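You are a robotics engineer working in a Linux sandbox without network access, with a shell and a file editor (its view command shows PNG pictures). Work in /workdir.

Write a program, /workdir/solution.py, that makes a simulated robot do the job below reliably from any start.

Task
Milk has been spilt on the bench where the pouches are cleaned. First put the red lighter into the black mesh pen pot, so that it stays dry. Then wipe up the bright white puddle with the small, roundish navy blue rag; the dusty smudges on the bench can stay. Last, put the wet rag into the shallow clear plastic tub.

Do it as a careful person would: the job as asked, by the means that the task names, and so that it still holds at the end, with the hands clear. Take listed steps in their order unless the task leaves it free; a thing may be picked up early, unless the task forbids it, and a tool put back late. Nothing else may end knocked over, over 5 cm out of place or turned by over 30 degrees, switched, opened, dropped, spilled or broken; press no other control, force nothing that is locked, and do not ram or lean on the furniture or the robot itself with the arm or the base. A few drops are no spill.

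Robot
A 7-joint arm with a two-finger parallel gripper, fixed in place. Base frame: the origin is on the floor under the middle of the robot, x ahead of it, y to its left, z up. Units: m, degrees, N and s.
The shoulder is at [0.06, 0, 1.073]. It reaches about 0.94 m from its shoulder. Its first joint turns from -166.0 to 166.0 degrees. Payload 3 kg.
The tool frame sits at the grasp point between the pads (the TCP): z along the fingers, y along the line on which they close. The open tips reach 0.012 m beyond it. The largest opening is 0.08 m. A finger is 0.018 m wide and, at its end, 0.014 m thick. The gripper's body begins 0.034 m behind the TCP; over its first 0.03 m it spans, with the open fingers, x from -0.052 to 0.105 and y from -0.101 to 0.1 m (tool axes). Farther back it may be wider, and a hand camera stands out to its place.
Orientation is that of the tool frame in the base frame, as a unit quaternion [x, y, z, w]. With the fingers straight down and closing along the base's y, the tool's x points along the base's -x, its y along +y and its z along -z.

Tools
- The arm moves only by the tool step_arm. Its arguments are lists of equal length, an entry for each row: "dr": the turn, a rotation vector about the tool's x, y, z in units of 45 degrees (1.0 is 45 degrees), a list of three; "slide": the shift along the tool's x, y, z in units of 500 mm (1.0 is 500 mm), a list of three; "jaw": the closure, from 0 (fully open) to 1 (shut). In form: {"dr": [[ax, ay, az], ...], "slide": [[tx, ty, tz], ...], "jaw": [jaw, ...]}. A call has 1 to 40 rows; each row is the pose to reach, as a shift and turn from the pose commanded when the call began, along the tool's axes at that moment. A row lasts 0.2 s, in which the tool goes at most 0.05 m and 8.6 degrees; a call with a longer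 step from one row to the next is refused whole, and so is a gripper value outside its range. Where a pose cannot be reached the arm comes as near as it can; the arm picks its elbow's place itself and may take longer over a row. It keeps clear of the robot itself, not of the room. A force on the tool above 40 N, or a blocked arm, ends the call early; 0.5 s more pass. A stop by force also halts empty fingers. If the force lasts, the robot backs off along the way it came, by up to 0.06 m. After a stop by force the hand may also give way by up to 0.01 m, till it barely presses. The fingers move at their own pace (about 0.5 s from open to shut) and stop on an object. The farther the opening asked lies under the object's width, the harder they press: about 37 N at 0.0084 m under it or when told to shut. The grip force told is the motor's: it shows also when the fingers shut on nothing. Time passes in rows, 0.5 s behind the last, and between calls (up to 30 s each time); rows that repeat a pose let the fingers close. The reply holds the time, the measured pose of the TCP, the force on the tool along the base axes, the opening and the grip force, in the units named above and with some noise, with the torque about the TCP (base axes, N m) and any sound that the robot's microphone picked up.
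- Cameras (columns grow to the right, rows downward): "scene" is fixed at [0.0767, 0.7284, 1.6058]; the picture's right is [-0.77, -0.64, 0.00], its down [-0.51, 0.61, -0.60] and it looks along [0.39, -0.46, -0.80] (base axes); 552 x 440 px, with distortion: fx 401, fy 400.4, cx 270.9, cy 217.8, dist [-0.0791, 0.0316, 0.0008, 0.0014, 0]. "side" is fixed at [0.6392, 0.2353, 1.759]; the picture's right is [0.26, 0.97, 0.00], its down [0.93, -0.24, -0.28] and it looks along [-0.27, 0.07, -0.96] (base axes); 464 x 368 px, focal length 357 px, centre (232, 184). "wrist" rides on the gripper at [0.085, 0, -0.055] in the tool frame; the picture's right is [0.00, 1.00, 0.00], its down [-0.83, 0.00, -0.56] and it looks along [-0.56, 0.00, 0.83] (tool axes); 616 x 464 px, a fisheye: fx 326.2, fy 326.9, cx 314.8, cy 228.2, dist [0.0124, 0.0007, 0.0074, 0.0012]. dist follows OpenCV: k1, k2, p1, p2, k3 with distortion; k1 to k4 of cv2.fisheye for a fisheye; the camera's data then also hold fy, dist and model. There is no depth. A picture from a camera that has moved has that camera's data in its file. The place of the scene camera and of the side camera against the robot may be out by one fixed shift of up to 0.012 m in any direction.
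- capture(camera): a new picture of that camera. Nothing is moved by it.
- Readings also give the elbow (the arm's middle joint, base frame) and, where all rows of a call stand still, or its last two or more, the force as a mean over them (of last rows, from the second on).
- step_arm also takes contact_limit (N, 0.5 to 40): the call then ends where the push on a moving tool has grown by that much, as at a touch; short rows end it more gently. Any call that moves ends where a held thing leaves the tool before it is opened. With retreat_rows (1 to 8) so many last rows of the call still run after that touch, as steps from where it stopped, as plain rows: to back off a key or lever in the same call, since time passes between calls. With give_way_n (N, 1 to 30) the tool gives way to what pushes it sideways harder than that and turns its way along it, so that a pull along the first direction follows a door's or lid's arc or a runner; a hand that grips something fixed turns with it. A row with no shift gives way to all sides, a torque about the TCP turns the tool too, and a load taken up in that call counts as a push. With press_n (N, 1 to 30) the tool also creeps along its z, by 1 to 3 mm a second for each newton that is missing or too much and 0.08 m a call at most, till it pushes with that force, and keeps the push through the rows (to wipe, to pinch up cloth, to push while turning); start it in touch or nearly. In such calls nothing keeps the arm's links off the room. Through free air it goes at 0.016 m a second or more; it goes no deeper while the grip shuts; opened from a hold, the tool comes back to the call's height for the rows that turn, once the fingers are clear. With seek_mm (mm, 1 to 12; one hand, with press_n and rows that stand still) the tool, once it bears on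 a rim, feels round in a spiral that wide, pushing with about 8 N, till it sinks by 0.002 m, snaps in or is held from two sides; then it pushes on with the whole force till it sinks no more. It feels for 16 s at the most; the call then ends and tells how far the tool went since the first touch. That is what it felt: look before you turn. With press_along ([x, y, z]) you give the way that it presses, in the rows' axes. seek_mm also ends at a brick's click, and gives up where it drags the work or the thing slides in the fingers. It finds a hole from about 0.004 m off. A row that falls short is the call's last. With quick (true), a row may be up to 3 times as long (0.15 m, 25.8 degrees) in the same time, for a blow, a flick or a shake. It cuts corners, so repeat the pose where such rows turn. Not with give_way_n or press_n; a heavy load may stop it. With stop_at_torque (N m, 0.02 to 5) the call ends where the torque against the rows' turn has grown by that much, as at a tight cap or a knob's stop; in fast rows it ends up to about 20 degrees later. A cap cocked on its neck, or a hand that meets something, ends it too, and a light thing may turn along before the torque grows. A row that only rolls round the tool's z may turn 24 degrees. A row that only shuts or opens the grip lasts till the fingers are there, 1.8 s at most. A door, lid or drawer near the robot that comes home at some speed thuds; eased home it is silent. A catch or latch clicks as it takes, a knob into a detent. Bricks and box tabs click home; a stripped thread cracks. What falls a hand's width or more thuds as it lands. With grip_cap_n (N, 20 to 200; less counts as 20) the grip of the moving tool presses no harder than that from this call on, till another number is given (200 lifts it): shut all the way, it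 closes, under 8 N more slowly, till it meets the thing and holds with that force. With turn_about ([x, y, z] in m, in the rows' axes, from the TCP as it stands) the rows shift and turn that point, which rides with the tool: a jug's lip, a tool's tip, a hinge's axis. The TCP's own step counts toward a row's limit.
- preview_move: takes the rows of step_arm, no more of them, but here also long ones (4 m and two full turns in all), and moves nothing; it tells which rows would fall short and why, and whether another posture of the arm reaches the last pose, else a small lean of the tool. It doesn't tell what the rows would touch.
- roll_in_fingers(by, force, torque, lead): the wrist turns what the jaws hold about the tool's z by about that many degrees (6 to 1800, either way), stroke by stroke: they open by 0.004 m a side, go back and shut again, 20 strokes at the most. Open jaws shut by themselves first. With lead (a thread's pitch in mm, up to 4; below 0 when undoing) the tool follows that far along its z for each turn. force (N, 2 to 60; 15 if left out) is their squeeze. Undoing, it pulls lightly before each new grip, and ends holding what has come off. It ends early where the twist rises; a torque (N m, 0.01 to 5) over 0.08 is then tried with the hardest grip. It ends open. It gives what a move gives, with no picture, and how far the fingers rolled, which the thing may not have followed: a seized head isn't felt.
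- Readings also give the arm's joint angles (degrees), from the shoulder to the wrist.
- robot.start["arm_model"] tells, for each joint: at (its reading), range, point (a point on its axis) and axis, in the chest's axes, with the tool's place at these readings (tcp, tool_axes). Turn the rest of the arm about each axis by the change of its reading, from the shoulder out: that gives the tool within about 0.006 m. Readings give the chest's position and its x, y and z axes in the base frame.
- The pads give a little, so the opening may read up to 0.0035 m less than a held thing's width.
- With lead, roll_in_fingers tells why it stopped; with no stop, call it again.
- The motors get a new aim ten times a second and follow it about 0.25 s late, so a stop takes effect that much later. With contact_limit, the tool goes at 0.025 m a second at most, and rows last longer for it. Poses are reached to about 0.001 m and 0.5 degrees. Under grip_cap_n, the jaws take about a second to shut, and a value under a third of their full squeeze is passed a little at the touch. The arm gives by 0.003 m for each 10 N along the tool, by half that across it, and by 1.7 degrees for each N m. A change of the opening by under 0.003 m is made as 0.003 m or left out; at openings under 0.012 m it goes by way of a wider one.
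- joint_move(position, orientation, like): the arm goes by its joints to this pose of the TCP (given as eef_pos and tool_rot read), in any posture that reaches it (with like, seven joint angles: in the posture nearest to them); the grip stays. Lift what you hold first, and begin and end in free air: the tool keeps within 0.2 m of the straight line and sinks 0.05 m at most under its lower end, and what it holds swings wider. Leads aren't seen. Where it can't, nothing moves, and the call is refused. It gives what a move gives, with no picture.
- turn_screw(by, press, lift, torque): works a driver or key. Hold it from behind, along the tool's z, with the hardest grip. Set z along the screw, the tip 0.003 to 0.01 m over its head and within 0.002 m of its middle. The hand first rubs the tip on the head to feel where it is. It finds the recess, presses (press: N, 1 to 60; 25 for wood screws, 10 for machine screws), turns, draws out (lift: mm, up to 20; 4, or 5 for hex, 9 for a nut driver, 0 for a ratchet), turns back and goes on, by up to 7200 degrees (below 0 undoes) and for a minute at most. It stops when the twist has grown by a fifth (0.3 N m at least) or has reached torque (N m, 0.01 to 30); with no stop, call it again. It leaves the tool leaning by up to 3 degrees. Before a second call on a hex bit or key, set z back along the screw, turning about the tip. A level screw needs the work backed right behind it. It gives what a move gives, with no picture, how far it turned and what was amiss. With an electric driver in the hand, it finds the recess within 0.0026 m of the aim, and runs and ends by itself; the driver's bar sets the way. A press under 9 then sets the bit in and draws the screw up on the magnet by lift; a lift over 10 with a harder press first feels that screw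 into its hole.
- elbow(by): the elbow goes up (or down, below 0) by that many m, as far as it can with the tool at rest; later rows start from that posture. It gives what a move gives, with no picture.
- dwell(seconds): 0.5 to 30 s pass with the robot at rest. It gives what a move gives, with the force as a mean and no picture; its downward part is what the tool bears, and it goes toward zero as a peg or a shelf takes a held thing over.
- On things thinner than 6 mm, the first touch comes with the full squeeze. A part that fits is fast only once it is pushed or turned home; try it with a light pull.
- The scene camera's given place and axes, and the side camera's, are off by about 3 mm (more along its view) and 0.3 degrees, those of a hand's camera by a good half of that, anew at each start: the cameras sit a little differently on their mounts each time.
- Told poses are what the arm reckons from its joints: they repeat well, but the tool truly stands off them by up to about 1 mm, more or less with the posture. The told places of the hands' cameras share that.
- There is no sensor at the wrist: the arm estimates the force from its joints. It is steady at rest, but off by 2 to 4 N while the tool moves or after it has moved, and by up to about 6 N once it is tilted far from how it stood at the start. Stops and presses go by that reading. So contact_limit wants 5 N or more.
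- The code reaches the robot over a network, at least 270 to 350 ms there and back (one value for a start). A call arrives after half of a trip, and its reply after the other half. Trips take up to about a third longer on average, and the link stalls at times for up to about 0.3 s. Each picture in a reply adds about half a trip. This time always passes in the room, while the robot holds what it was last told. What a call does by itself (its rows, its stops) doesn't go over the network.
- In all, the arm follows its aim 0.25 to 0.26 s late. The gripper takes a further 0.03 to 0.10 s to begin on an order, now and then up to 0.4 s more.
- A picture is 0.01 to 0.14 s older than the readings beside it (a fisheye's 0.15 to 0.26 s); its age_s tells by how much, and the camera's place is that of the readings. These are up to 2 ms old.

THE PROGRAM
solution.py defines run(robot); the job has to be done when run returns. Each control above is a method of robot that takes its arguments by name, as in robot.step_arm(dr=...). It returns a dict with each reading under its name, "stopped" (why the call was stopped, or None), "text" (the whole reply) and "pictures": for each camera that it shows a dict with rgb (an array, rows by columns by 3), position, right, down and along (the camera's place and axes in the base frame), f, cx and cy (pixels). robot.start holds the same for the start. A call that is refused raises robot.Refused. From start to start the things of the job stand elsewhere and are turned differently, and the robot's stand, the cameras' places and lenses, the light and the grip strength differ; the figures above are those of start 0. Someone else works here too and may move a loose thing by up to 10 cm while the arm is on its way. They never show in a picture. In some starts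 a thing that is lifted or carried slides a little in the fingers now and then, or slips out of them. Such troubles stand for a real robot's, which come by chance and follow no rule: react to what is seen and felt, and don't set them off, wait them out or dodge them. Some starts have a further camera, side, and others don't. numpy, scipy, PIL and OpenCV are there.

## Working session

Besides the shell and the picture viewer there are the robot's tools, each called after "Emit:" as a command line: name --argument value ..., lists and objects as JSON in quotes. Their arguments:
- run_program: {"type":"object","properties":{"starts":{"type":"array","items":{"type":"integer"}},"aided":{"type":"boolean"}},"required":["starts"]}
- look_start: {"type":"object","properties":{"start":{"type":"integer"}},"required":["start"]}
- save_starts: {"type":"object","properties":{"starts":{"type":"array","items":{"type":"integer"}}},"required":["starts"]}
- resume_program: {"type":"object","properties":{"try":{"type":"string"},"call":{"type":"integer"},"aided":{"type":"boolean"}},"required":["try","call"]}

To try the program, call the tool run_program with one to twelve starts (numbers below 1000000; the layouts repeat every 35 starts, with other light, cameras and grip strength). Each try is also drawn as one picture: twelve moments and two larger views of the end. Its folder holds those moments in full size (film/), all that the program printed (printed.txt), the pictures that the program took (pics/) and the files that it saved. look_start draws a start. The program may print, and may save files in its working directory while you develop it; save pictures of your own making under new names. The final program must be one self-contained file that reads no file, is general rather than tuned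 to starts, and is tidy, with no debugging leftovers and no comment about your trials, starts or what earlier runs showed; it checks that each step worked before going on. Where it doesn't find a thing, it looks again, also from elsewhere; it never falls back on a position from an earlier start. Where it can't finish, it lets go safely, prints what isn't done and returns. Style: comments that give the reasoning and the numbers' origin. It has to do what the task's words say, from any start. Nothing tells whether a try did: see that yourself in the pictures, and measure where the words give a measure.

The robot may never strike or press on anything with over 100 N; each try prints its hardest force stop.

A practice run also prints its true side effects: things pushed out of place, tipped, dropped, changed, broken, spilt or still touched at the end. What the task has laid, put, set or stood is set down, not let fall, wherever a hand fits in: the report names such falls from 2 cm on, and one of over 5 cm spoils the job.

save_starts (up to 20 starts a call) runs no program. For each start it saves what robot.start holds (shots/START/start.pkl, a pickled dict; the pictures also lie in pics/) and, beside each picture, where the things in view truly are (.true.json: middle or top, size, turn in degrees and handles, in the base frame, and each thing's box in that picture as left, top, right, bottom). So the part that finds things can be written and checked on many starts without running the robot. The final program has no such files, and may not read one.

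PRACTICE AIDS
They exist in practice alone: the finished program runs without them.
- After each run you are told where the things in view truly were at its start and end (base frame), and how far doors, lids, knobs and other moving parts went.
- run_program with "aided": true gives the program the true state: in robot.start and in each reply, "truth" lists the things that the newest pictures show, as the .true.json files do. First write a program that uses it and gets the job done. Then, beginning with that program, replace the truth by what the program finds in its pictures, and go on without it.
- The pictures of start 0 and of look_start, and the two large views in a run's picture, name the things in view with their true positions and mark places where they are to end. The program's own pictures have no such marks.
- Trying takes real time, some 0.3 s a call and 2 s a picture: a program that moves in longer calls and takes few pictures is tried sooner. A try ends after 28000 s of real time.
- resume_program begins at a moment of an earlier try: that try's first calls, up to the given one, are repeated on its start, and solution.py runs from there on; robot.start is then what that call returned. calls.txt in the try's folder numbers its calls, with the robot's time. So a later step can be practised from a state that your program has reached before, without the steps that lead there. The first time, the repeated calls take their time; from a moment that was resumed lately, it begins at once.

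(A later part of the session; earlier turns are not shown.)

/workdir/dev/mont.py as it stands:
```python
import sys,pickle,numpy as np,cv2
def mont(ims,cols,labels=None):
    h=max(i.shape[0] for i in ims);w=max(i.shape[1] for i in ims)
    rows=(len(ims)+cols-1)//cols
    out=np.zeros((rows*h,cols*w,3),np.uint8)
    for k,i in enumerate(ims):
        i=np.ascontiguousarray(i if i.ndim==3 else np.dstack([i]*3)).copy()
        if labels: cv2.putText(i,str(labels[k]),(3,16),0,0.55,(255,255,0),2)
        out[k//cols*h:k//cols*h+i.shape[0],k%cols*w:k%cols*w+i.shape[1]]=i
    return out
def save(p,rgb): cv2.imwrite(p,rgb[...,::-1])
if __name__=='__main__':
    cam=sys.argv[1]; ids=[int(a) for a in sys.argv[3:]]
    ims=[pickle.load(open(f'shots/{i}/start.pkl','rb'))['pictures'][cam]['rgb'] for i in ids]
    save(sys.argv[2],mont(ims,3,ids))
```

View /workdir/dev/a.png

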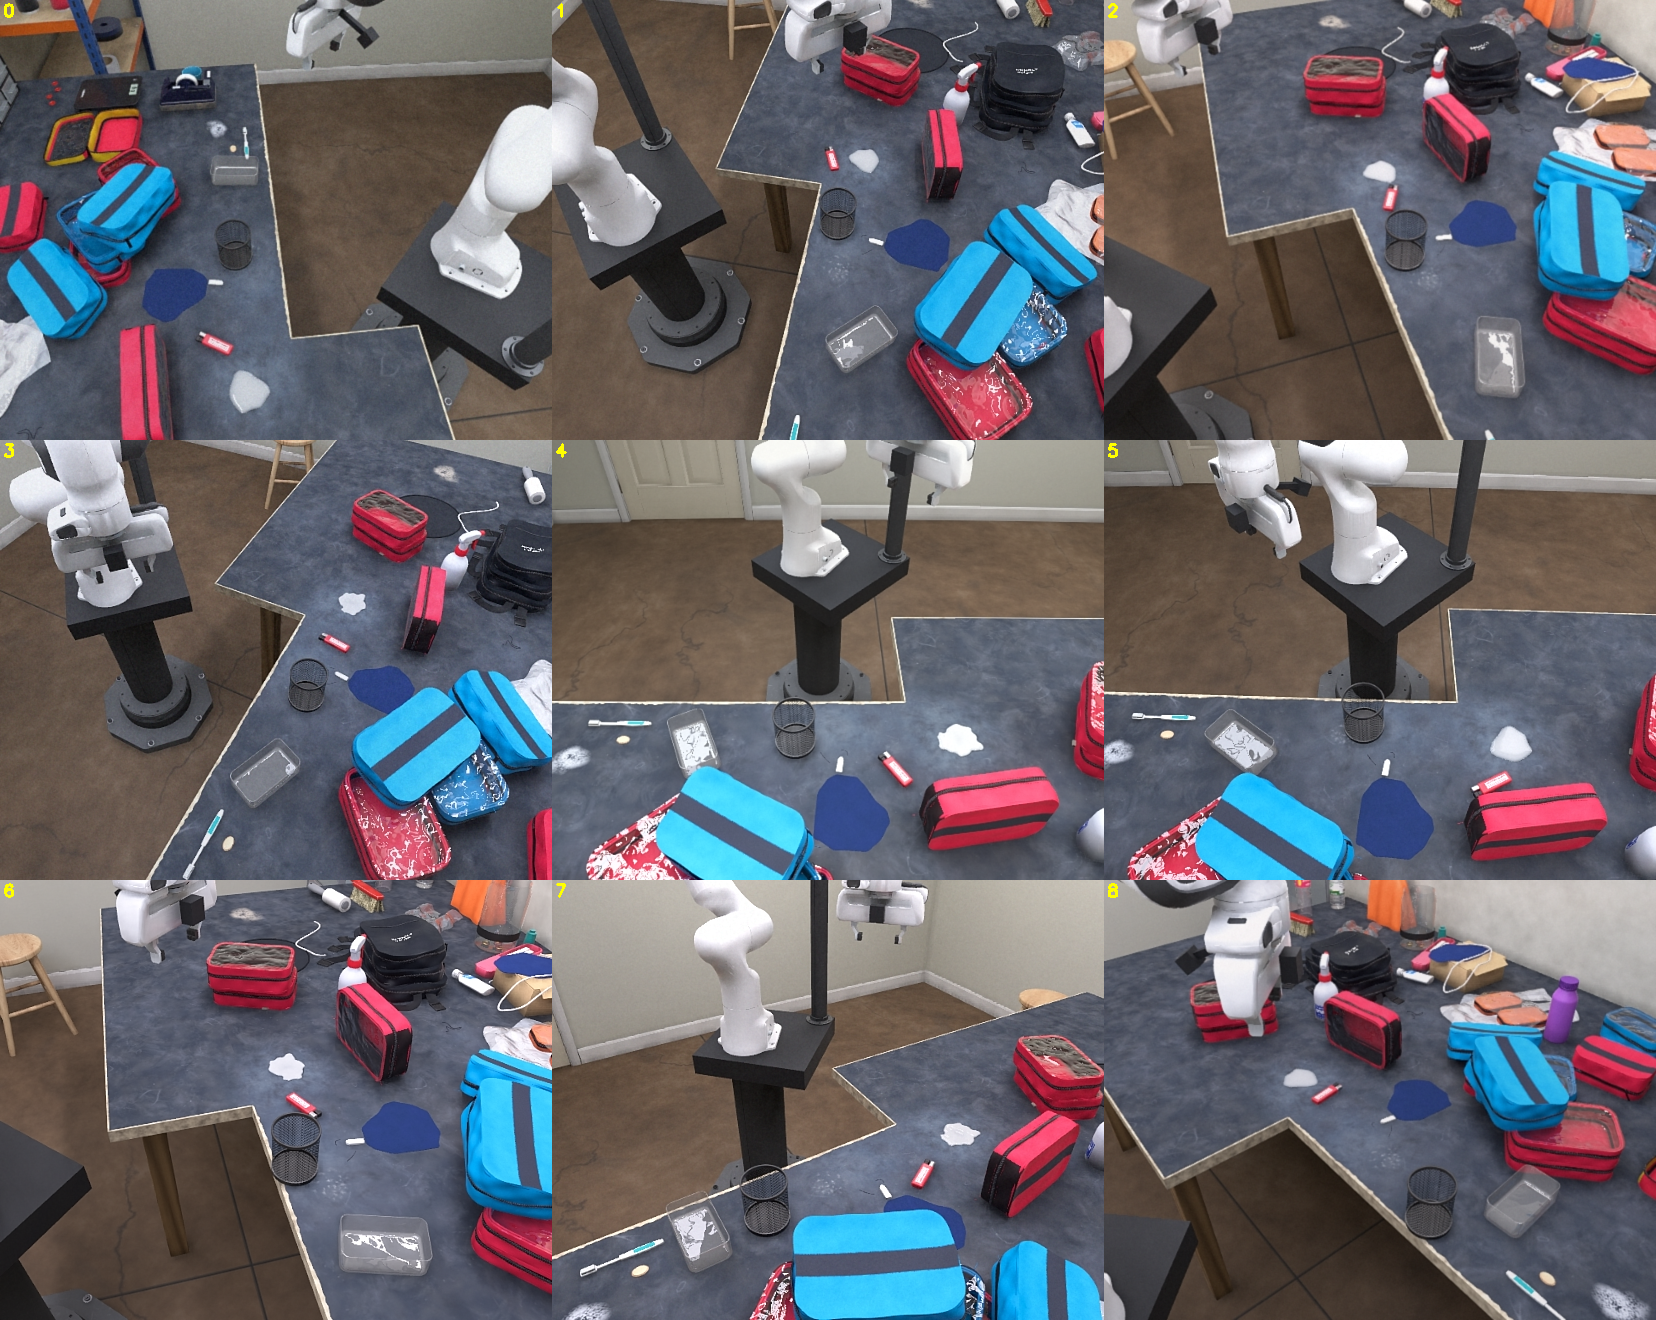

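View /workdir/dev/c.png

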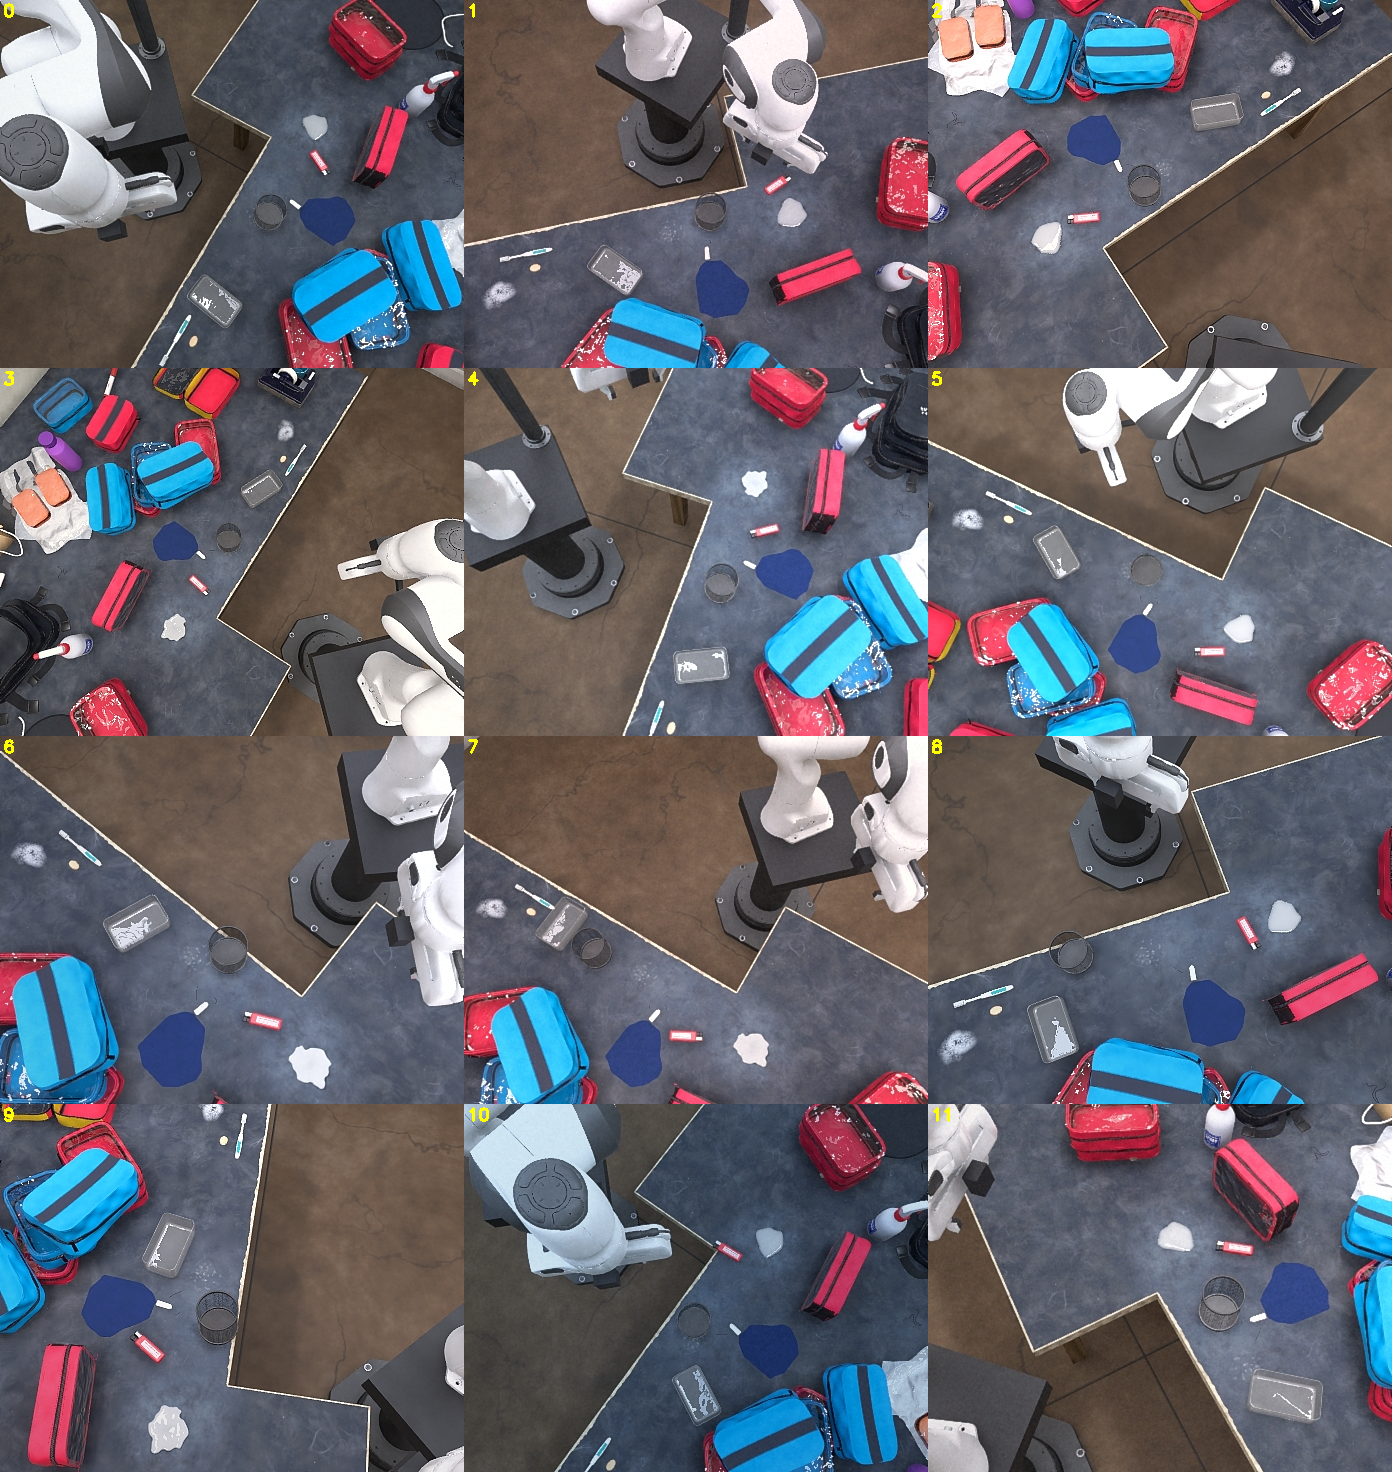

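```bash
cd /workdir; cat > dev/cam.py <<'E'
import numpy as np,cv2,pickle,json
from mont import mont,save
def project(c,P):
    P=np.asarray(P,float); d=P-np.asarray(c['position'])
    x=d@np.asarray(c['right']);y=d@np.asarray(c['down']);z=d@np.asarray(c['along'])
    m=c.get('model'); k=c.get('dist')
    if m=='fisheye':
        r=np.hypot(x,y)+1e-12; t=np.arctan2(r,z); t2=t*t
        td=t*(1+t2*(k[0]+t2*(k[1]+t2*(k[2]+t2*k[3])))); a=x/r*td;b=y/r*td; ok=t<1.4
    else:
        zz=np.maximum(z,1e-6);a=x/zz;b=y/zz; r2=a*a+b*b; ok=(z>0)&(r2<1.6)
        if k is not None:
            r2=np.minimum(r2,2);g=1+r2*(k[0]+r2*(k[1]+r2*k[4]))
            a,b=a*g+2*k[2]*a*b+k[3]*(r2+2*a*a),b*g+k[2]*(r2+2*b*b)+2*k[3]*a*b
    uv=np.stack([c['cx']+c['f']*a,c['cy']+c.get('fy',c['f'])*b],-1)
    return np.where(ok[...,None],uv,-1e4)
def top(c,x0,x1,y0,y1,z=0.76,s=0.002):
    X,Y=np.meshgrid(np.arange(x0,x1,s),np.arange(y1,y0,-s))
    uv=project(c,np.dstack([X,Y,X*0+z])).astype(np.float32)
    return cv2.remap(c['rgb'],uv[...,0],uv[...,1],cv2.INTER_LINEAR)
def start(i): return pickle.load(open(f'/workdir/shots/{i}/start.pkl','rb'))
def truth(i):
    T={}
    for c in ['scene','side','wrist']:
        try:
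            for t in json.load(open(f'/workdir/shots/{i}/pics/000_{c}.true.json'))['things']: T[t['name']]=t
        except FileNotFoundError: pass
    return T
def load(p):
    c=json.load(open(p.replace('.png','.json'))); c['rgb']=cv2.imread(p)[...,::-1].copy()
    for k in ('position','right','down','along','dist'):
        if k in c: c[k]=np.array(c[k],float)
    return c
E
cd dev; python3 -c "
from cam import *
for nm,ids in (('a',range(0,12)),('b',range(12,20))):
  ims=[]
  for i in ids:
    s=start(i); im=top(s['pictures']['side'],0.05,1.0,0.05,0.95); ims.append(im)
  save(nm+'.png',mont(ims,4,list(ids)))
print(truth(1)); print(truth(19))
"
```

```text
{'gas lighter': {'name': 'gas lighter', 'centre': [0.198, 0.526, 0.766], 'size': [0.081, 0.023, 0.012], 'yaw': -22.0, 'tilt': 0, 'foot_top_z': [0.76, 0.772], 'box': [331, 12, 377, 71]}, 'pen pot': {'name': 'pen pot', 'centre': [0.376, 0.417, 0.809], 'size': [0.08, 0.08, 0.098], 'yaw': -162.0, 'tilt': 0, 'foot_top_z': [0.76, 0.858], 'box': [231, 137, 301, 224]}, 'navy wiping rag': {'name': 'navy wiping rag', 'centre': [0.524, 0.543, 0.761], 'corners': [[0.523, 0.618, 0.761], [0.462, 0.526, 0.761], [0.503, 0.469, 0.761], [0.603, 0.532, 0.761]], 'top_z': 0.761, 'own_corners': [[0.46, 0.507, 0.761], [0.503, 0.469, 0.761], [0.603, 0.532, 0.761], [0.523, 0.618, 0.761]], 'lies_open': 1.0, 'box': [309, 214, 395, 279]}, 'clear plastic tub': {'name': 'clear plastic tub', 'centre': [0.633, 0.292, 0.782], 'size': [0.13, 0.075, 0.045], 'yaw': -91.0, 'tilt': 0, 'foot_top_z': [0.76, 0.805], 'box': [178, 273, 253, 320]}, 'lighter key': {'name': 'lighter key', 'centre': [0.162, 0.534, 0.766], 'moves': 'slides', 'axis': [0.92, -0.38, 0.0], 'now': -0.0, 'shut_open': [0.0, 0.005], 'box': [354, 9, 365, 18]}, 'black-lined red pouch': {'name':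 'black-lined red pouch', 'centre': [0.379, 0.723, 0.828], 'corners': [[0.479, 0.686, 0.793], [0.32, 0.808, 0.792], [0.285, 0.762, 0.862], [0.443, 0.64, 0.863]], 'top_z': 0.898, 'box': [409, 105, 566, 272]}, "tailor's chalk": {'name': "tailor's chalk", 'centre': [0.464, 0.465, 0.763], 'size': [0.034, 0.012, 0.006], 'yaw': 35.0, 'tilt': 0, 'foot_top_z': [0.76, 0.766], 'box': [299, 208, 315, 225]}}
{'gas lighter': {'name': 'gas lighter', 'centre': [0.314, 0.594, 0.766], 'size': [0.081, 0.023, 0.012], 'yaw': 175.0, 'tilt': 0, 'foot_top_z': [0.76, 0.772], 'box': [406, 275, 433, 314]}, 'pen pot': {'name': 'pen pot', 'centre': [0.529, 0.46, 0.809], 'size': [0.08, 0.08, 0.098], 'yaw': 138.0, 'tilt': 0, 'foot_top_z': [0.76, 0.858], 'box': [313, 355, 358, 416]}, 'navy wiping rag': {'name': 'navy wiping rag', 'centre': [0.56, 0.649, 0.761], 'corners': [[0.559, 0.725, 0.761], [0.497, 0.633, 0.761], [0.539, 0.575, 0.761], [0.638, 0.638, 0.761]], 'top_z': 0.761, 'own_corners': [[0.495, 0.613, 0.761], [0.539, 0.575, 0.761], [0.638, 0.638, 0.761], [0.559, 0.725, 0.761]], 'lies_open': 1.0, 'box': [385, 351, 440, 387]}, 'clear plastic tub': {'name': 'clear plastic tub', 'centre': [0.655, 0.543, 0.782], 'size': [0.13, 0.075, 0.045], 'yaw': 46.0, 'tilt': 0, 'foot_top_z': [0.76, 0.805], 'box': [338, 377, 396, 420]}}
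```

View /workdir/dev/a.png

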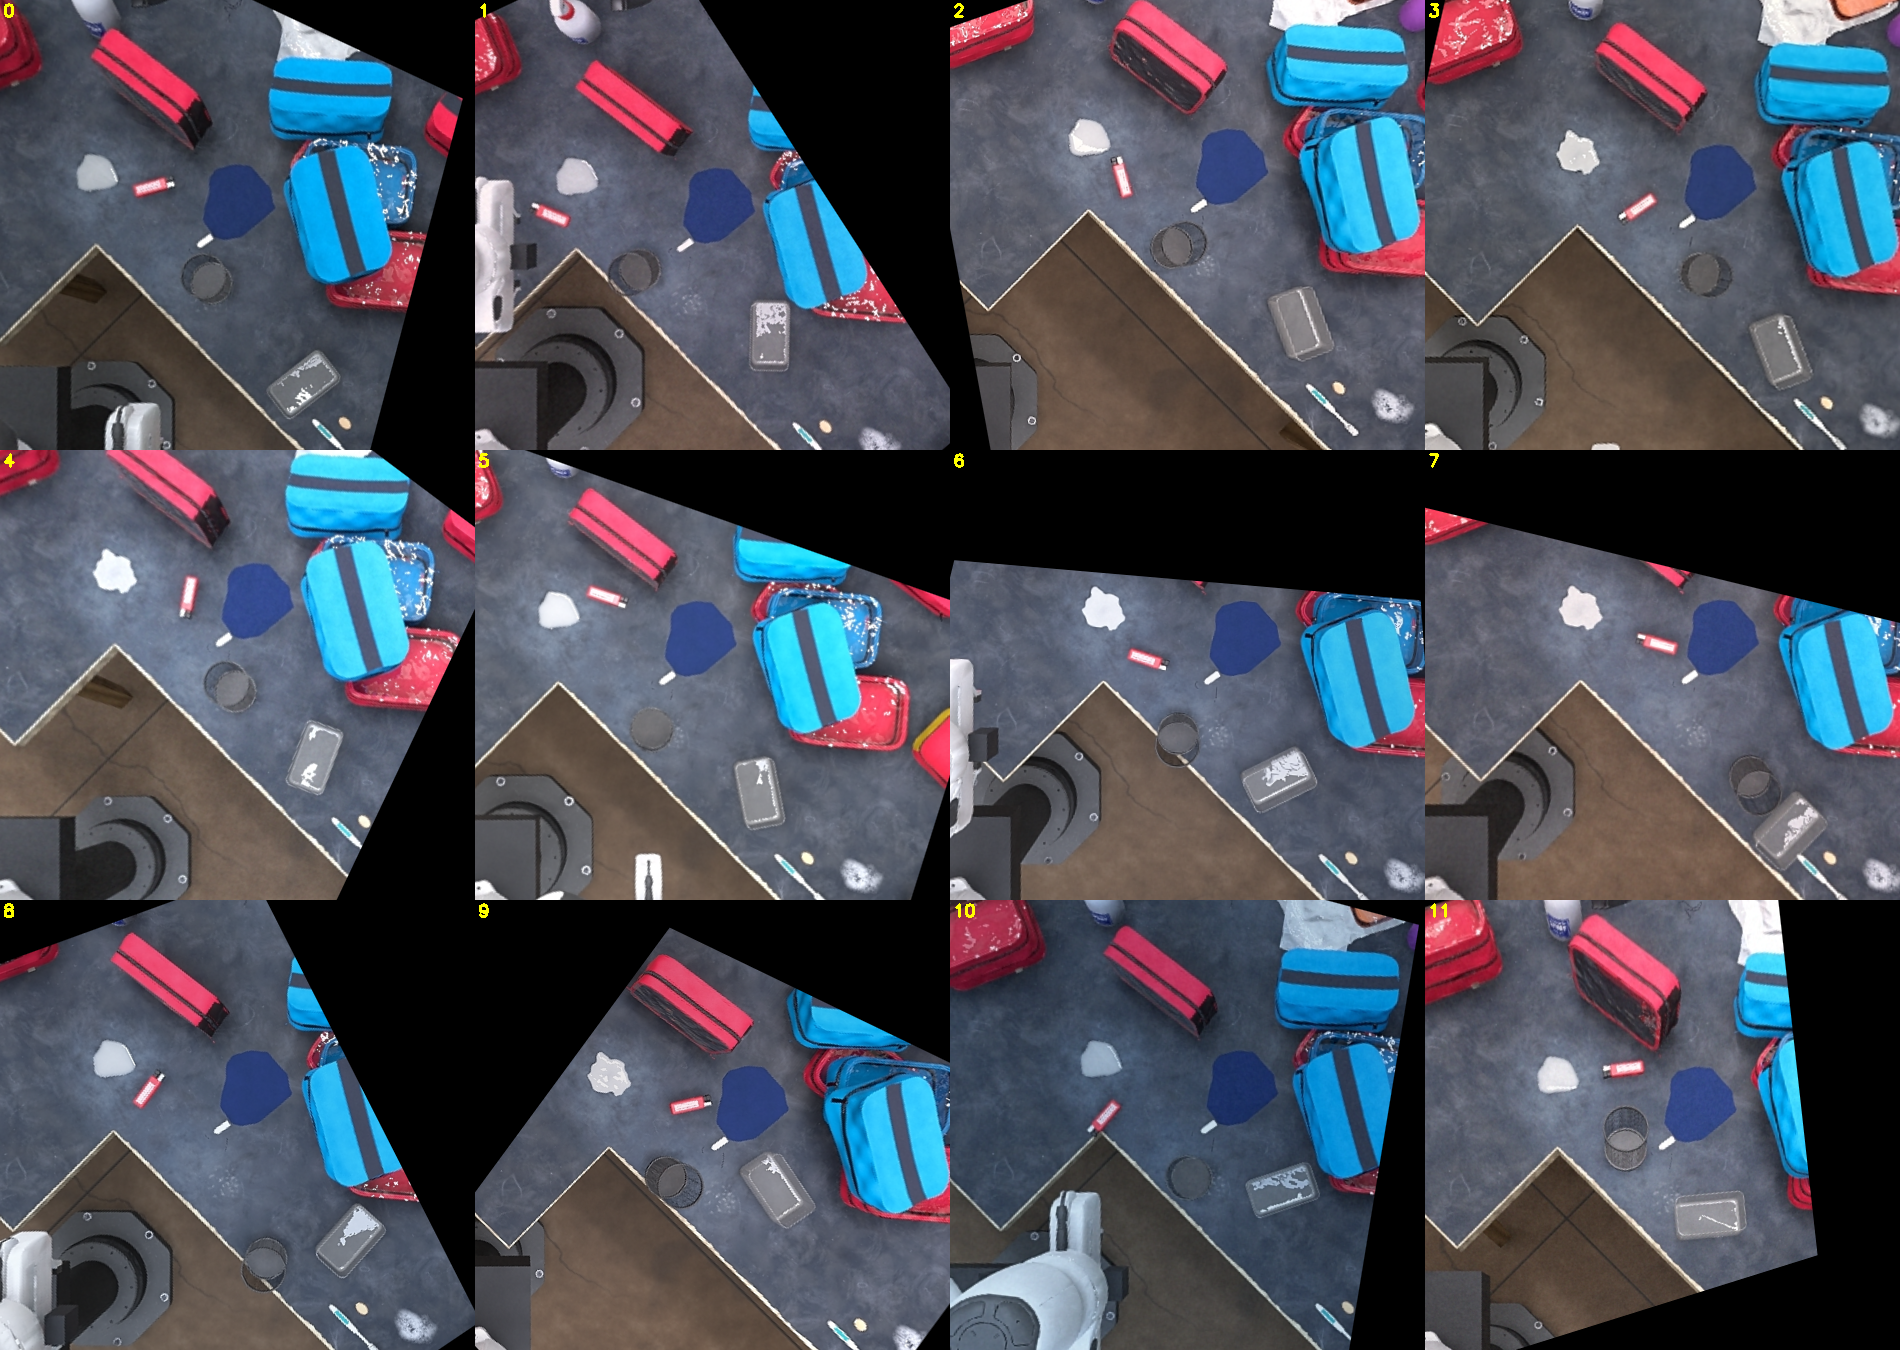

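View /workdir/dev/b.png

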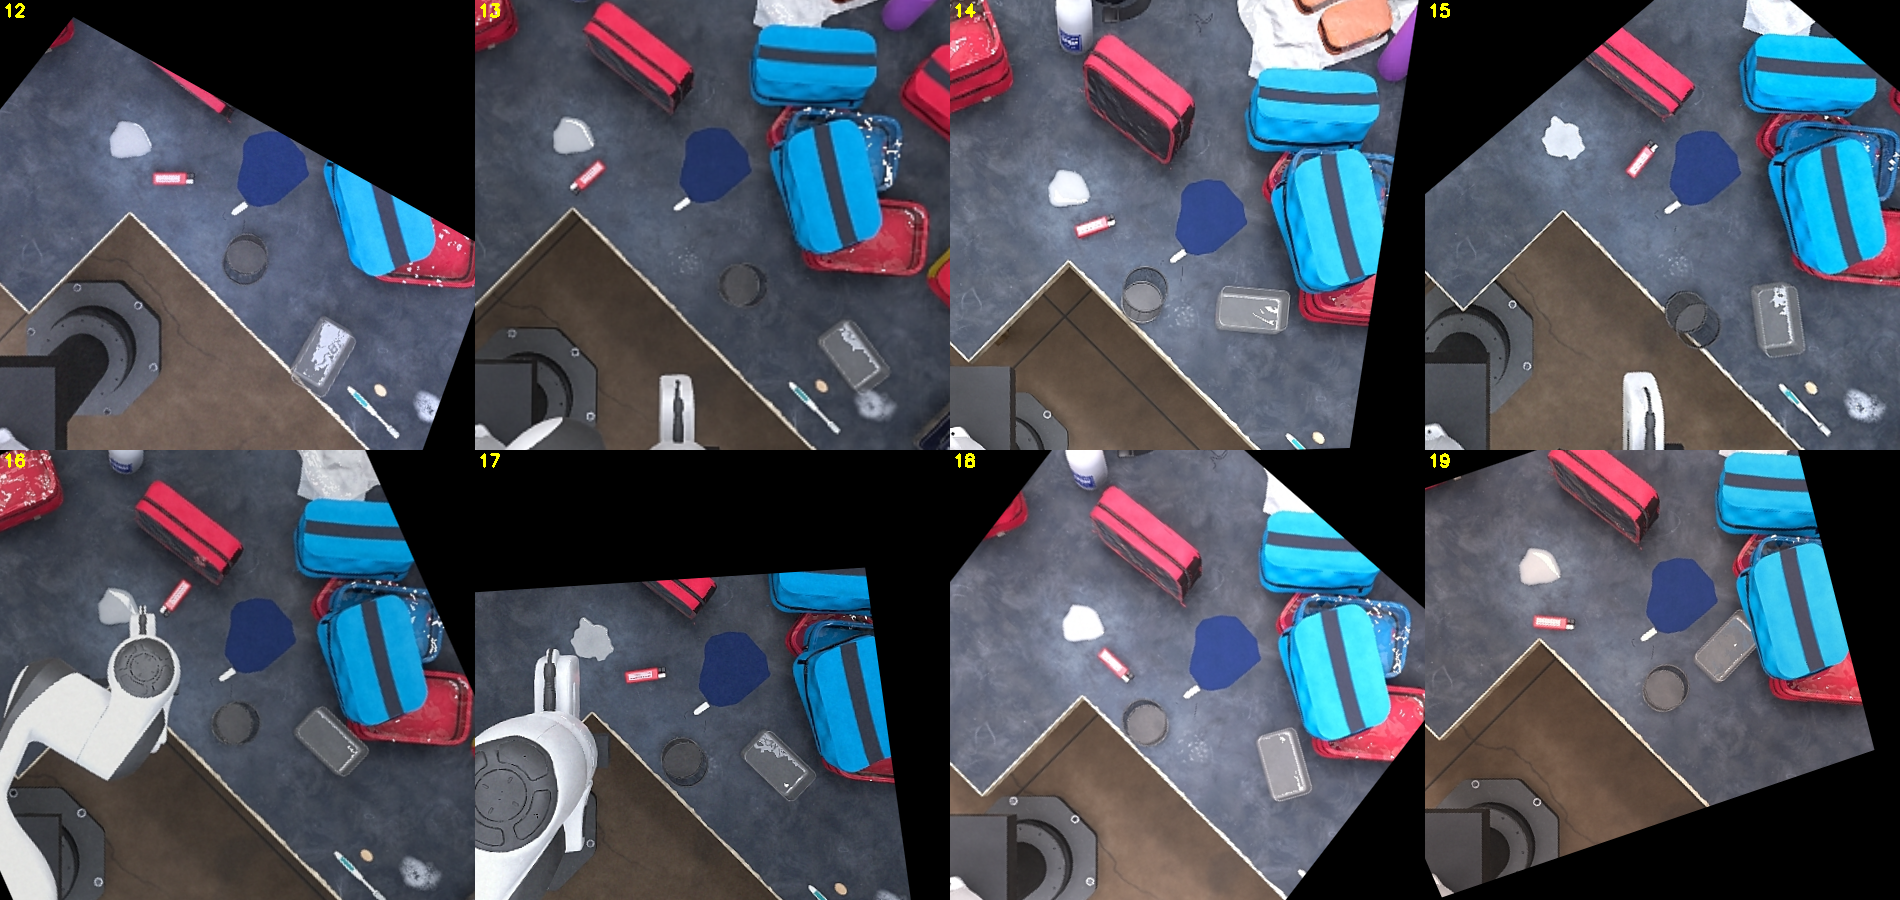

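```bash
cd /workdir; cat > dev/base0.py <<'E'
import numpy as np, cv2, time, pickle
from scipy.spatial.transform import Rotation as Rot
np.set_printoptions(precision=4,suppress=True,linewidth=150)
DOWN=np.diag([-1.,1,-1])
def ori(yaw,pitch=0):
    return Rot.from_euler('z',yaw,degrees=True).as_matrix()@DOWN@Rot.from_euler('y',pitch,degrees=True).as_matrix()
class Arm:
    def __init__(s,robot):
        s.r=robot; s.take(robot.start); s.jaw=0. if robot.start['grip_width']>0.07 else 1.
    def take(s,o):
        s.o=o; s.p=np.array(o['eef_pos']); s.R=Rot.from_quat(o['tool_rot']).as_matrix(); return o
    def go(s,p=None,R=None,jaw=None,step=0.04,turn=7,hold=0,**kw):
        return s.path([(s.p if p is None else np.array(p,float),s.R if R is None else R)],jaw,step,turn,hold,**kw)
    def path(s,poses,jaw=None,step=0.04,turn=7,hold=0,**kw):
        if jaw is not None: s.jaw=jaw
        rows=[];p0,R0=s.p,s.R
        for p,R in poses:
            w=Rot.from_matrix(R0.T@R).as_rotvec()
            n=max(1,int(np.ceil(max(np.linalg.norm(p-p0)/step,np.degrees(np.linalg.norm(w))/turn))))
            rows+=[(p0+(p-p0)*k/n,R0@Rot.from_rotvec(w*k/n).as_matrix()) for k in range(1,n+1)]
            p0,R0=p,R
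        rows+=[rows[-1]]*hold
        for i in range(0,len(rows),40):
            c=rows[i:i+40]
            o=s.take(s.r.step_arm(dr=[(Rot.from_matrix(s.R.T@R).as_rotvec()/(np.pi/4)).tolist() for p,R in c],slide=[(s.R.T@(p-s.p)/0.5).tolist() for p,R in c],jaw=[s.jaw]*len(c),**kw))
            if o['stopped']: break
        return o
    def say(s,t=''):
        o=s.o; print(t,'t',o['clock'],'p',o['eef_pos'],'F',o['contact_force'],'w',o['grip_width'],o['finger_force'],'q',o['joint angles'],o['stopped'])
E
cat dev/base0.py - > solution.py <<'E'
def run(robot):
    import os,sys
    print(os.getcwd(),sys.version)
    a=Arm(robot)
    print(robot.start.get('truth'))
    t0=time.time()
    o=a.go([0.38,0.42,1.10],ori(45,0)); print(o['text']); print(o.keys(),o['pictures'].keys(),time.time()-t0)
    o=robot.capture(camera='wrist'); print(o['text'],o.keys(),time.time()-t0)
    o=a.go([0.45,0.5,1.10],ori(45,30)); a.say()
    robot.capture(camera='wrist')
    o=a.go([0.65,0.3,1.10],ori(30,30)); a.say()
    robot.capture(camera='wrist')
    o=a.go([0.66,0.185,0.92],ori(20,10)); a.say()
    robot.capture(camera='wrist')
    o=a.go([0.479,0.381,0.95],ori(45,10)); a.say()
    robot.capture(camera='wrist')
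    o=a.go([0.33,0.55,0.90],ori(60,10)); a.say()
    robot.capture(camera='wrist')
    print(robot.preview_move(dr=[[0,0,0],[0,0,0]],slide=[[-0.5,0,0],[-1,0,0]],jaw=[0,0]))
    a.go([0.33,0.55,1.1])
    c=robot.start['pictures']['scene']
    al=c['along'];P=c['position']+al*0.42
    # hand seen along its y, then along its x
    z=c['down']; y=al; x=np.cross(y,z)
    for R in (np.array([-x,-y,z]).T,np.array([-y,x,z]).T,np.array([x,y,z]).T):
        try:
            a.go(P+z*0.08,R,jaw=0.6); a.say(); robot.capture(camera='scene')
        except robot.Refused as e: print(e)
    print(time.time()-t0)
E
```

```text
(no output)
```

Emit:
run_program --starts '[0]' --aided true

```text
start 0: the program ran to its end; ended at 32 s after 20 calls; force stops 0; side effects: none; picture: runs/002_start0/film.png
truly, at the start (base frame, m): gas lighter middle [0.366, 0.572, 0.766], turned -165.0 degrees; pen pot middle [0.479, 0.381, 0.809], turned 44.0 degrees; navy wiping rag middle [0.525, 0.543, 0.761], its own corners [[0.46, 0.506, 0.761], [0.504, 0.468, 0.761], [0.603, 0.532, 0.761], [0.524, 0.618, 0.761]], 100% lying open; clear plastic tub middle [0.66, 0.185, 0.782], turned -142.0 degrees
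truly, at the end (base frame, m): gas lighter middle [0.366, 0.572, 0.766], turned -165.0 degrees; pen pot middle [0.479, 0.381, 0.809], turned 44.0 degrees; navy wiping rag middle [0.525, 0.543, 0.761], its own corners [[0.46, 0.506, 0.761], [0.504, 0.468, 0.761], [0.603, 0.532, 0.761], [0.524, 0.618, 0.761]], 100% lying open; clear plastic tub middle [0.66, 0.185, 0.782], turned -142.0 degrees; spray head middle [0.264, 0.912, 0.912], turned 93.0 degrees
truly, parts that move: lighter key slides from 0 (shut) to 5 (open) mm: -0 at the start, -0 to -0 on the way, -0 at the end
re': [0.66, 0.185, 0.782], 'size': [0.13, 0.075, 0.045], 'yaw': -142.0, 'tilt': 0, 'foot_top_z': [0.76, 0.805]}, {'name': 'lighter key', 'centre': [0.399, 0.587, 0.766], 'moves': 'slides', 'axis': [-0.96, -0.27, 0.0], 'now': -0.0, 'shut_open': [0.0, 0.005]}, {'name': 'black-lined red pouch', 'centre': [0.38, 0.723, 0.828], 'corners': [[0.479, 0.686, 0.793], [0.321, 0.808, 0.792], [0.285, 0.762, 0.862], [0.443, 0.64, 0.863]], 'top_z': 0.898}, {'name': 'snippet of thread', 'centre': [0.435, 0.451, 0.76], 'corners': [[0.438, 0.459, 0.76], [0.433, 0.455, 0.76], [0.435, 0.444, 0.76], [0.438, 0.442, 0.76]], 'top_z': 0.76}, {'name': "tailor's chalk", 'centre': [0.464, 0.465, 0.763], 'size': [0.034, 0.012, 0.006], 'yaw': 35.0, 'tilt': 0, 'foot_top_z': [0.76, 0.766]}, {'name': 'snippet of thread', 'centre': [0.473, 0.431, 0.76], 'corners': [[0.474, 0.446, 0.76], [0.474, 0.446, 0.76], [0.47, 0.416, 0.76], [0.47, 0.416, 0.76]], 'top_z': 0.761}, {'name': 'cord end', 'centre': [0.087, 0.778, 0.762], 'size': [0.016, 0.008, 0.005], 'yaw': 22.0, 'tilt': 0, 'foot_top_z': [0.76, 0.765]}, {'name': 'spray head', 'centre': [0.264, 0.912, 0.912], 'size': [0.074, 0.032, 0.051], 'yaw': 93.0, 'tilt': 0, 'foot_top_z': [0.886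, 0.937]}, {'name': 'spray bottle', 'centre': [0.264, 0.897, 0.823], 'size': [0.067, 0.067, 0.126], 'yaw': 93.0, 'tilt': 0, 'foot_top_z': [0.76, 0.886]}, {'name': 'deep teal pouch', 'centre': [0.718, 0.481, 0.87], 'corners': [[0.754, 0.598, 0.867], [0.628, 0.557, 0.858], [0.687, 0.367, 0.893], [0.804, 0.403, 0.872]], 'top_z': 0.92}, {'name': 'grey-lined red pouch', 'centre': [0.028, 0.815, 0.847], 'corners': [[0.093, 0.904, 0.835], [-0.082, 0.836, 0.852], [-0.04, 0.726, 0.85], [0.137, 0.793, 0.833]], 'top_z': 0.875}, {'name': 'narrow teal pouch', 'centre': [0.707, 0.718, 0.81], 'corners': [[0.81, 0.772, 0.824], [0.613, 0.787, 0.806], [0.606, 0.661, 0.802], [0.8, 0.651, 0.804]], 'top_z': 0.863}, {'name': 'grey-lined red pouch', 'centre': [0.028, 0.83, 0.79], 'corners': [[0.093, 0.919, 0.805], [-0.083, 0.852, 0.777], [-0.04, 0.741, 0.777], [0.136, 0.809, 0.795]], 'top_z': 0.817}], 'pictures': {}}
 t 23.1 p [0.1997, 0.5833, 1.2231] F [0.6, 0.6, -2.0] w 0.032 0.0 q [31.1, -7.2, 32.9, 114.8, 61.4, 61.2, -2.2] None
 t 27.4 p [0.1982, 0.5829, 1.2226] F [0.2, -1.0, -0.5] w 0.032 0.0 q [28.6, -7.7, 35.3, 115.0, 61.8, 61.4, 87.5] None
 t 31.6 p [0.1987, 0.5826, 1.2215] F [1.2, -0.7, -0.8] w 0.032 0.0 q [-28.6, -42.2, 70.1, 113.4, 91.6, 93.9, 118.7] None
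53.56784963607788
```

```bash
cd /workdir; ls -R runs/002_start0; cut -c1-600 runs/002_start0/printed.txt; cat runs/002_start0/calls.txt | cut -c1-200; cd dev; python3 -c "
from cam import *
import glob
f=sorted(glob.glob('../runs/002_start0/pics/*.png'))
ims=[load(p)['rgb'] for p in f]; save('a.png',mont(ims[-9:],3,[p[-14:] for p in f[-9:]]))"
```

```text
runs/002_start0:
calls.txt
film
film.png
pics
printed.txt
solution.py

runs/002_start0/film:
00_0s.png
01_5s.png
02_5s.png
03_12s.png
04_17s.png
05_23s.png
06_23s.png
07_24s.png
08_28s.png
09_32s.png
10_32s.png
11_32s.png

runs/002_start0/pics:
000_scene.json
000_scene.png
000_side.json
000_side.png
000_wrist.json
000_wrist.png
002_wrist.json
002_wrist.png
005_wrist.json
005_wrist.png
007_wrist.json
007_wrist.png
010_wrist.json
010_wrist.png
012_wrist.json
012_wrist.png
015_wrist.json
015_wrist.png
020_scene.json
020_scene.png
022_scene.json
022_scene.png
024_scene.json
024_scene.png
/workdir/runs/002_start0 3.13.15 (main, Aug  5 2026, 12:25:43) [GCC 15.3.0]
[{'name': 'gas lighter', 'centre': [0.366, 0.572, 0.766], 'size': [0.081, 0.023, 0.012], 'yaw': -165.0, 'tilt': 0, 'foot_top_z': [0.76, 0.772]}, {'name': 'pen pot', 'centre': [0.479, 0.381, 0.809], 'size': [0.08, 0.08, 0.098], 'yaw': 44.0, 'tilt': 0, 'foot_top_z': [0.76, 0.858]}, {'name': 'navy wiping rag', 'centre': [0.525, 0.543, 0.761], 'corners': [[0.524, 0.618, 0.761], [0.462, 0.526, 0.761], [0.504, 0.468, 0.761], [0.603, 0.532, 0.761]], 'top_z': 0.761, 'own_corners': [[0.46, 0.506, 0.761], [0.504, 0.468, 0.761], [0.603, 0.532, 0.761], [0.524, 0.618, 0.761]], 'lies_open': 1.0}, {'name': '
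clock: 2.7
eef_pos: [0.3797, 0.4199, 1.0997]
tool_rot: [-0.381, 0.925, -0.001, -0.002]
contact_force: [1.5, -1.0, -0.2]
torque: [0.18, 0.13, -0.05]
grip_width: 0.08
finger_force: 0.0
joint angles: [29.4, -4.9, 22.7, 119.5, 2.1, 65.2, 6.3]
elbow: [0.087, 0.052, 1.3939]
joints allow a turn about the tool's z of: [110.0, -210.0]
chest position: [-0.0, -0.0001, 1.0728]
chest axes: [[1.0, 0.0001, 0.0], [-0.0001, 1.0, 0.0], [0.0, 0.0, 1.0]]
dict_keys(['stopped', 'text', 'clock', 'eef_pos', 'tool_rot', 'contact_force', 'torque', 'grip_width', 'finger_force', 'joint angles', 'elbow', "joints allow a turn about the tool's z of", 'chest position', 'chest axes', 'truth', 'pictures']) dict_keys([]) 3.5656208992004395
taken dict_keys(['stopped', 'text', 'taken', 'truth', 'pictures']) 6.289999485015869
 t 5.2 p [0.4502, 0.5007, 1.1012] F [0.9, -0.4, -0.9] w 0.08 0.0 q [39.9, 43.9, 21.8, 48.8, -8.8, 118.5, 12.2] None
 t 8.4 p [0.6162, 0.3311, 1.0994] F [1.0, 0.7, 0.3] w 0.08 0.1 q [27.9, 56.2, 11.4, 25.0, -9.3, 129.1, 0.9] None
 t 11.7 p [0.6603, 0.1863, 0.9207] F [0.8, -1.3, 0.0] w 0.08 0.0 q [9.6, 29.1, 8.9, 99.0, -5.0, 62.4, 0.2] None
 t 14.6 p [0.479, 0.3803, 0.9486] F [2.3, -0.1, -0.1] w 0.08 0.1 q [23.1, 17.5, 20.5, 113.6, -7.6, 60.4, 2.6] None
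 t 17.3 p [0.3295, 0.5507, 0.8997] F [2.1, 0.1, 0.4] w 0.08 0.2 q [40.1, 30.7, 26.5, 103.6, -14.6, 59.3, 13.1] None
{'stopped': None, 'text': 'would fall short: row 1, 2 (row 1: the arm is stretched; short by 0.089 m and 0.0 degrees; no clear posture reaches the last pose from here)', 'would fall short': 'row 1, 2 (row 1: the arm is stretched; short by 0.089 m and 0.0 degrees; no clear posture reaches the last pose from here)', 'truth': [{'name': 'gas lighter', 'centre': [0.366, 0.572, 0.766], 'size': [0.081, 0.023, 0.012], 'yaw': -165.0, 'tilt': 0, 'foot_top_z': [0.76, 0.772]}, {'name': 'pen pot', 'centre': [0.479, 0.381, 0.809], 'size': [0.08, 0.08, 0.098], 'yaw': 44.0, 'tilt': 0, 'foot_top_z': [0.76, 0.8
 t 23.1 p [0.1997, 0.5833, 1.2231] F [0.6, 0.6, -2.0] w 0.032 0.0 q [31.1, -7.2, 32.9, 114.8, 61.4, 61.2, -2.2] None
 t 27.4 p [0.1982, 0.5829, 1.2226] F [0.2, -1.0, -0.5] w 0.032 0.0 q [28.6, -7.7, 35.3, 115.0, 61.8, 61.4, 87.5] None
 t 31.6 p [0.1987, 0.5826, 1.2215] F [1.2, -0.7, -0.8] w 0.032 0.0 q [-28.6, -42.2, 70.1, 113.4, 91.6, 93.9, 118.7] None
53.56784963607788
1 2.7 s step_arm
2 3.1 s capture
3 5.2 s step_arm
4 5.7 s capture
5 8.4 s step_arm
6 8.9 s capture
7 11.7 s step_arm
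8 12.1 s capture
9 14.6 s step_arm
10 15.1 s capture
11 17.3 s step_arm
12 17.7 s capture
13 18.4 s preview_move
14 20.4 s step_arm
15 23.1 s step_arm
16 23.6 s capture
17 27.4 s step_arm
18 27.8 s capture
19 31.6 s step_arm
20 32.0 s capture
```

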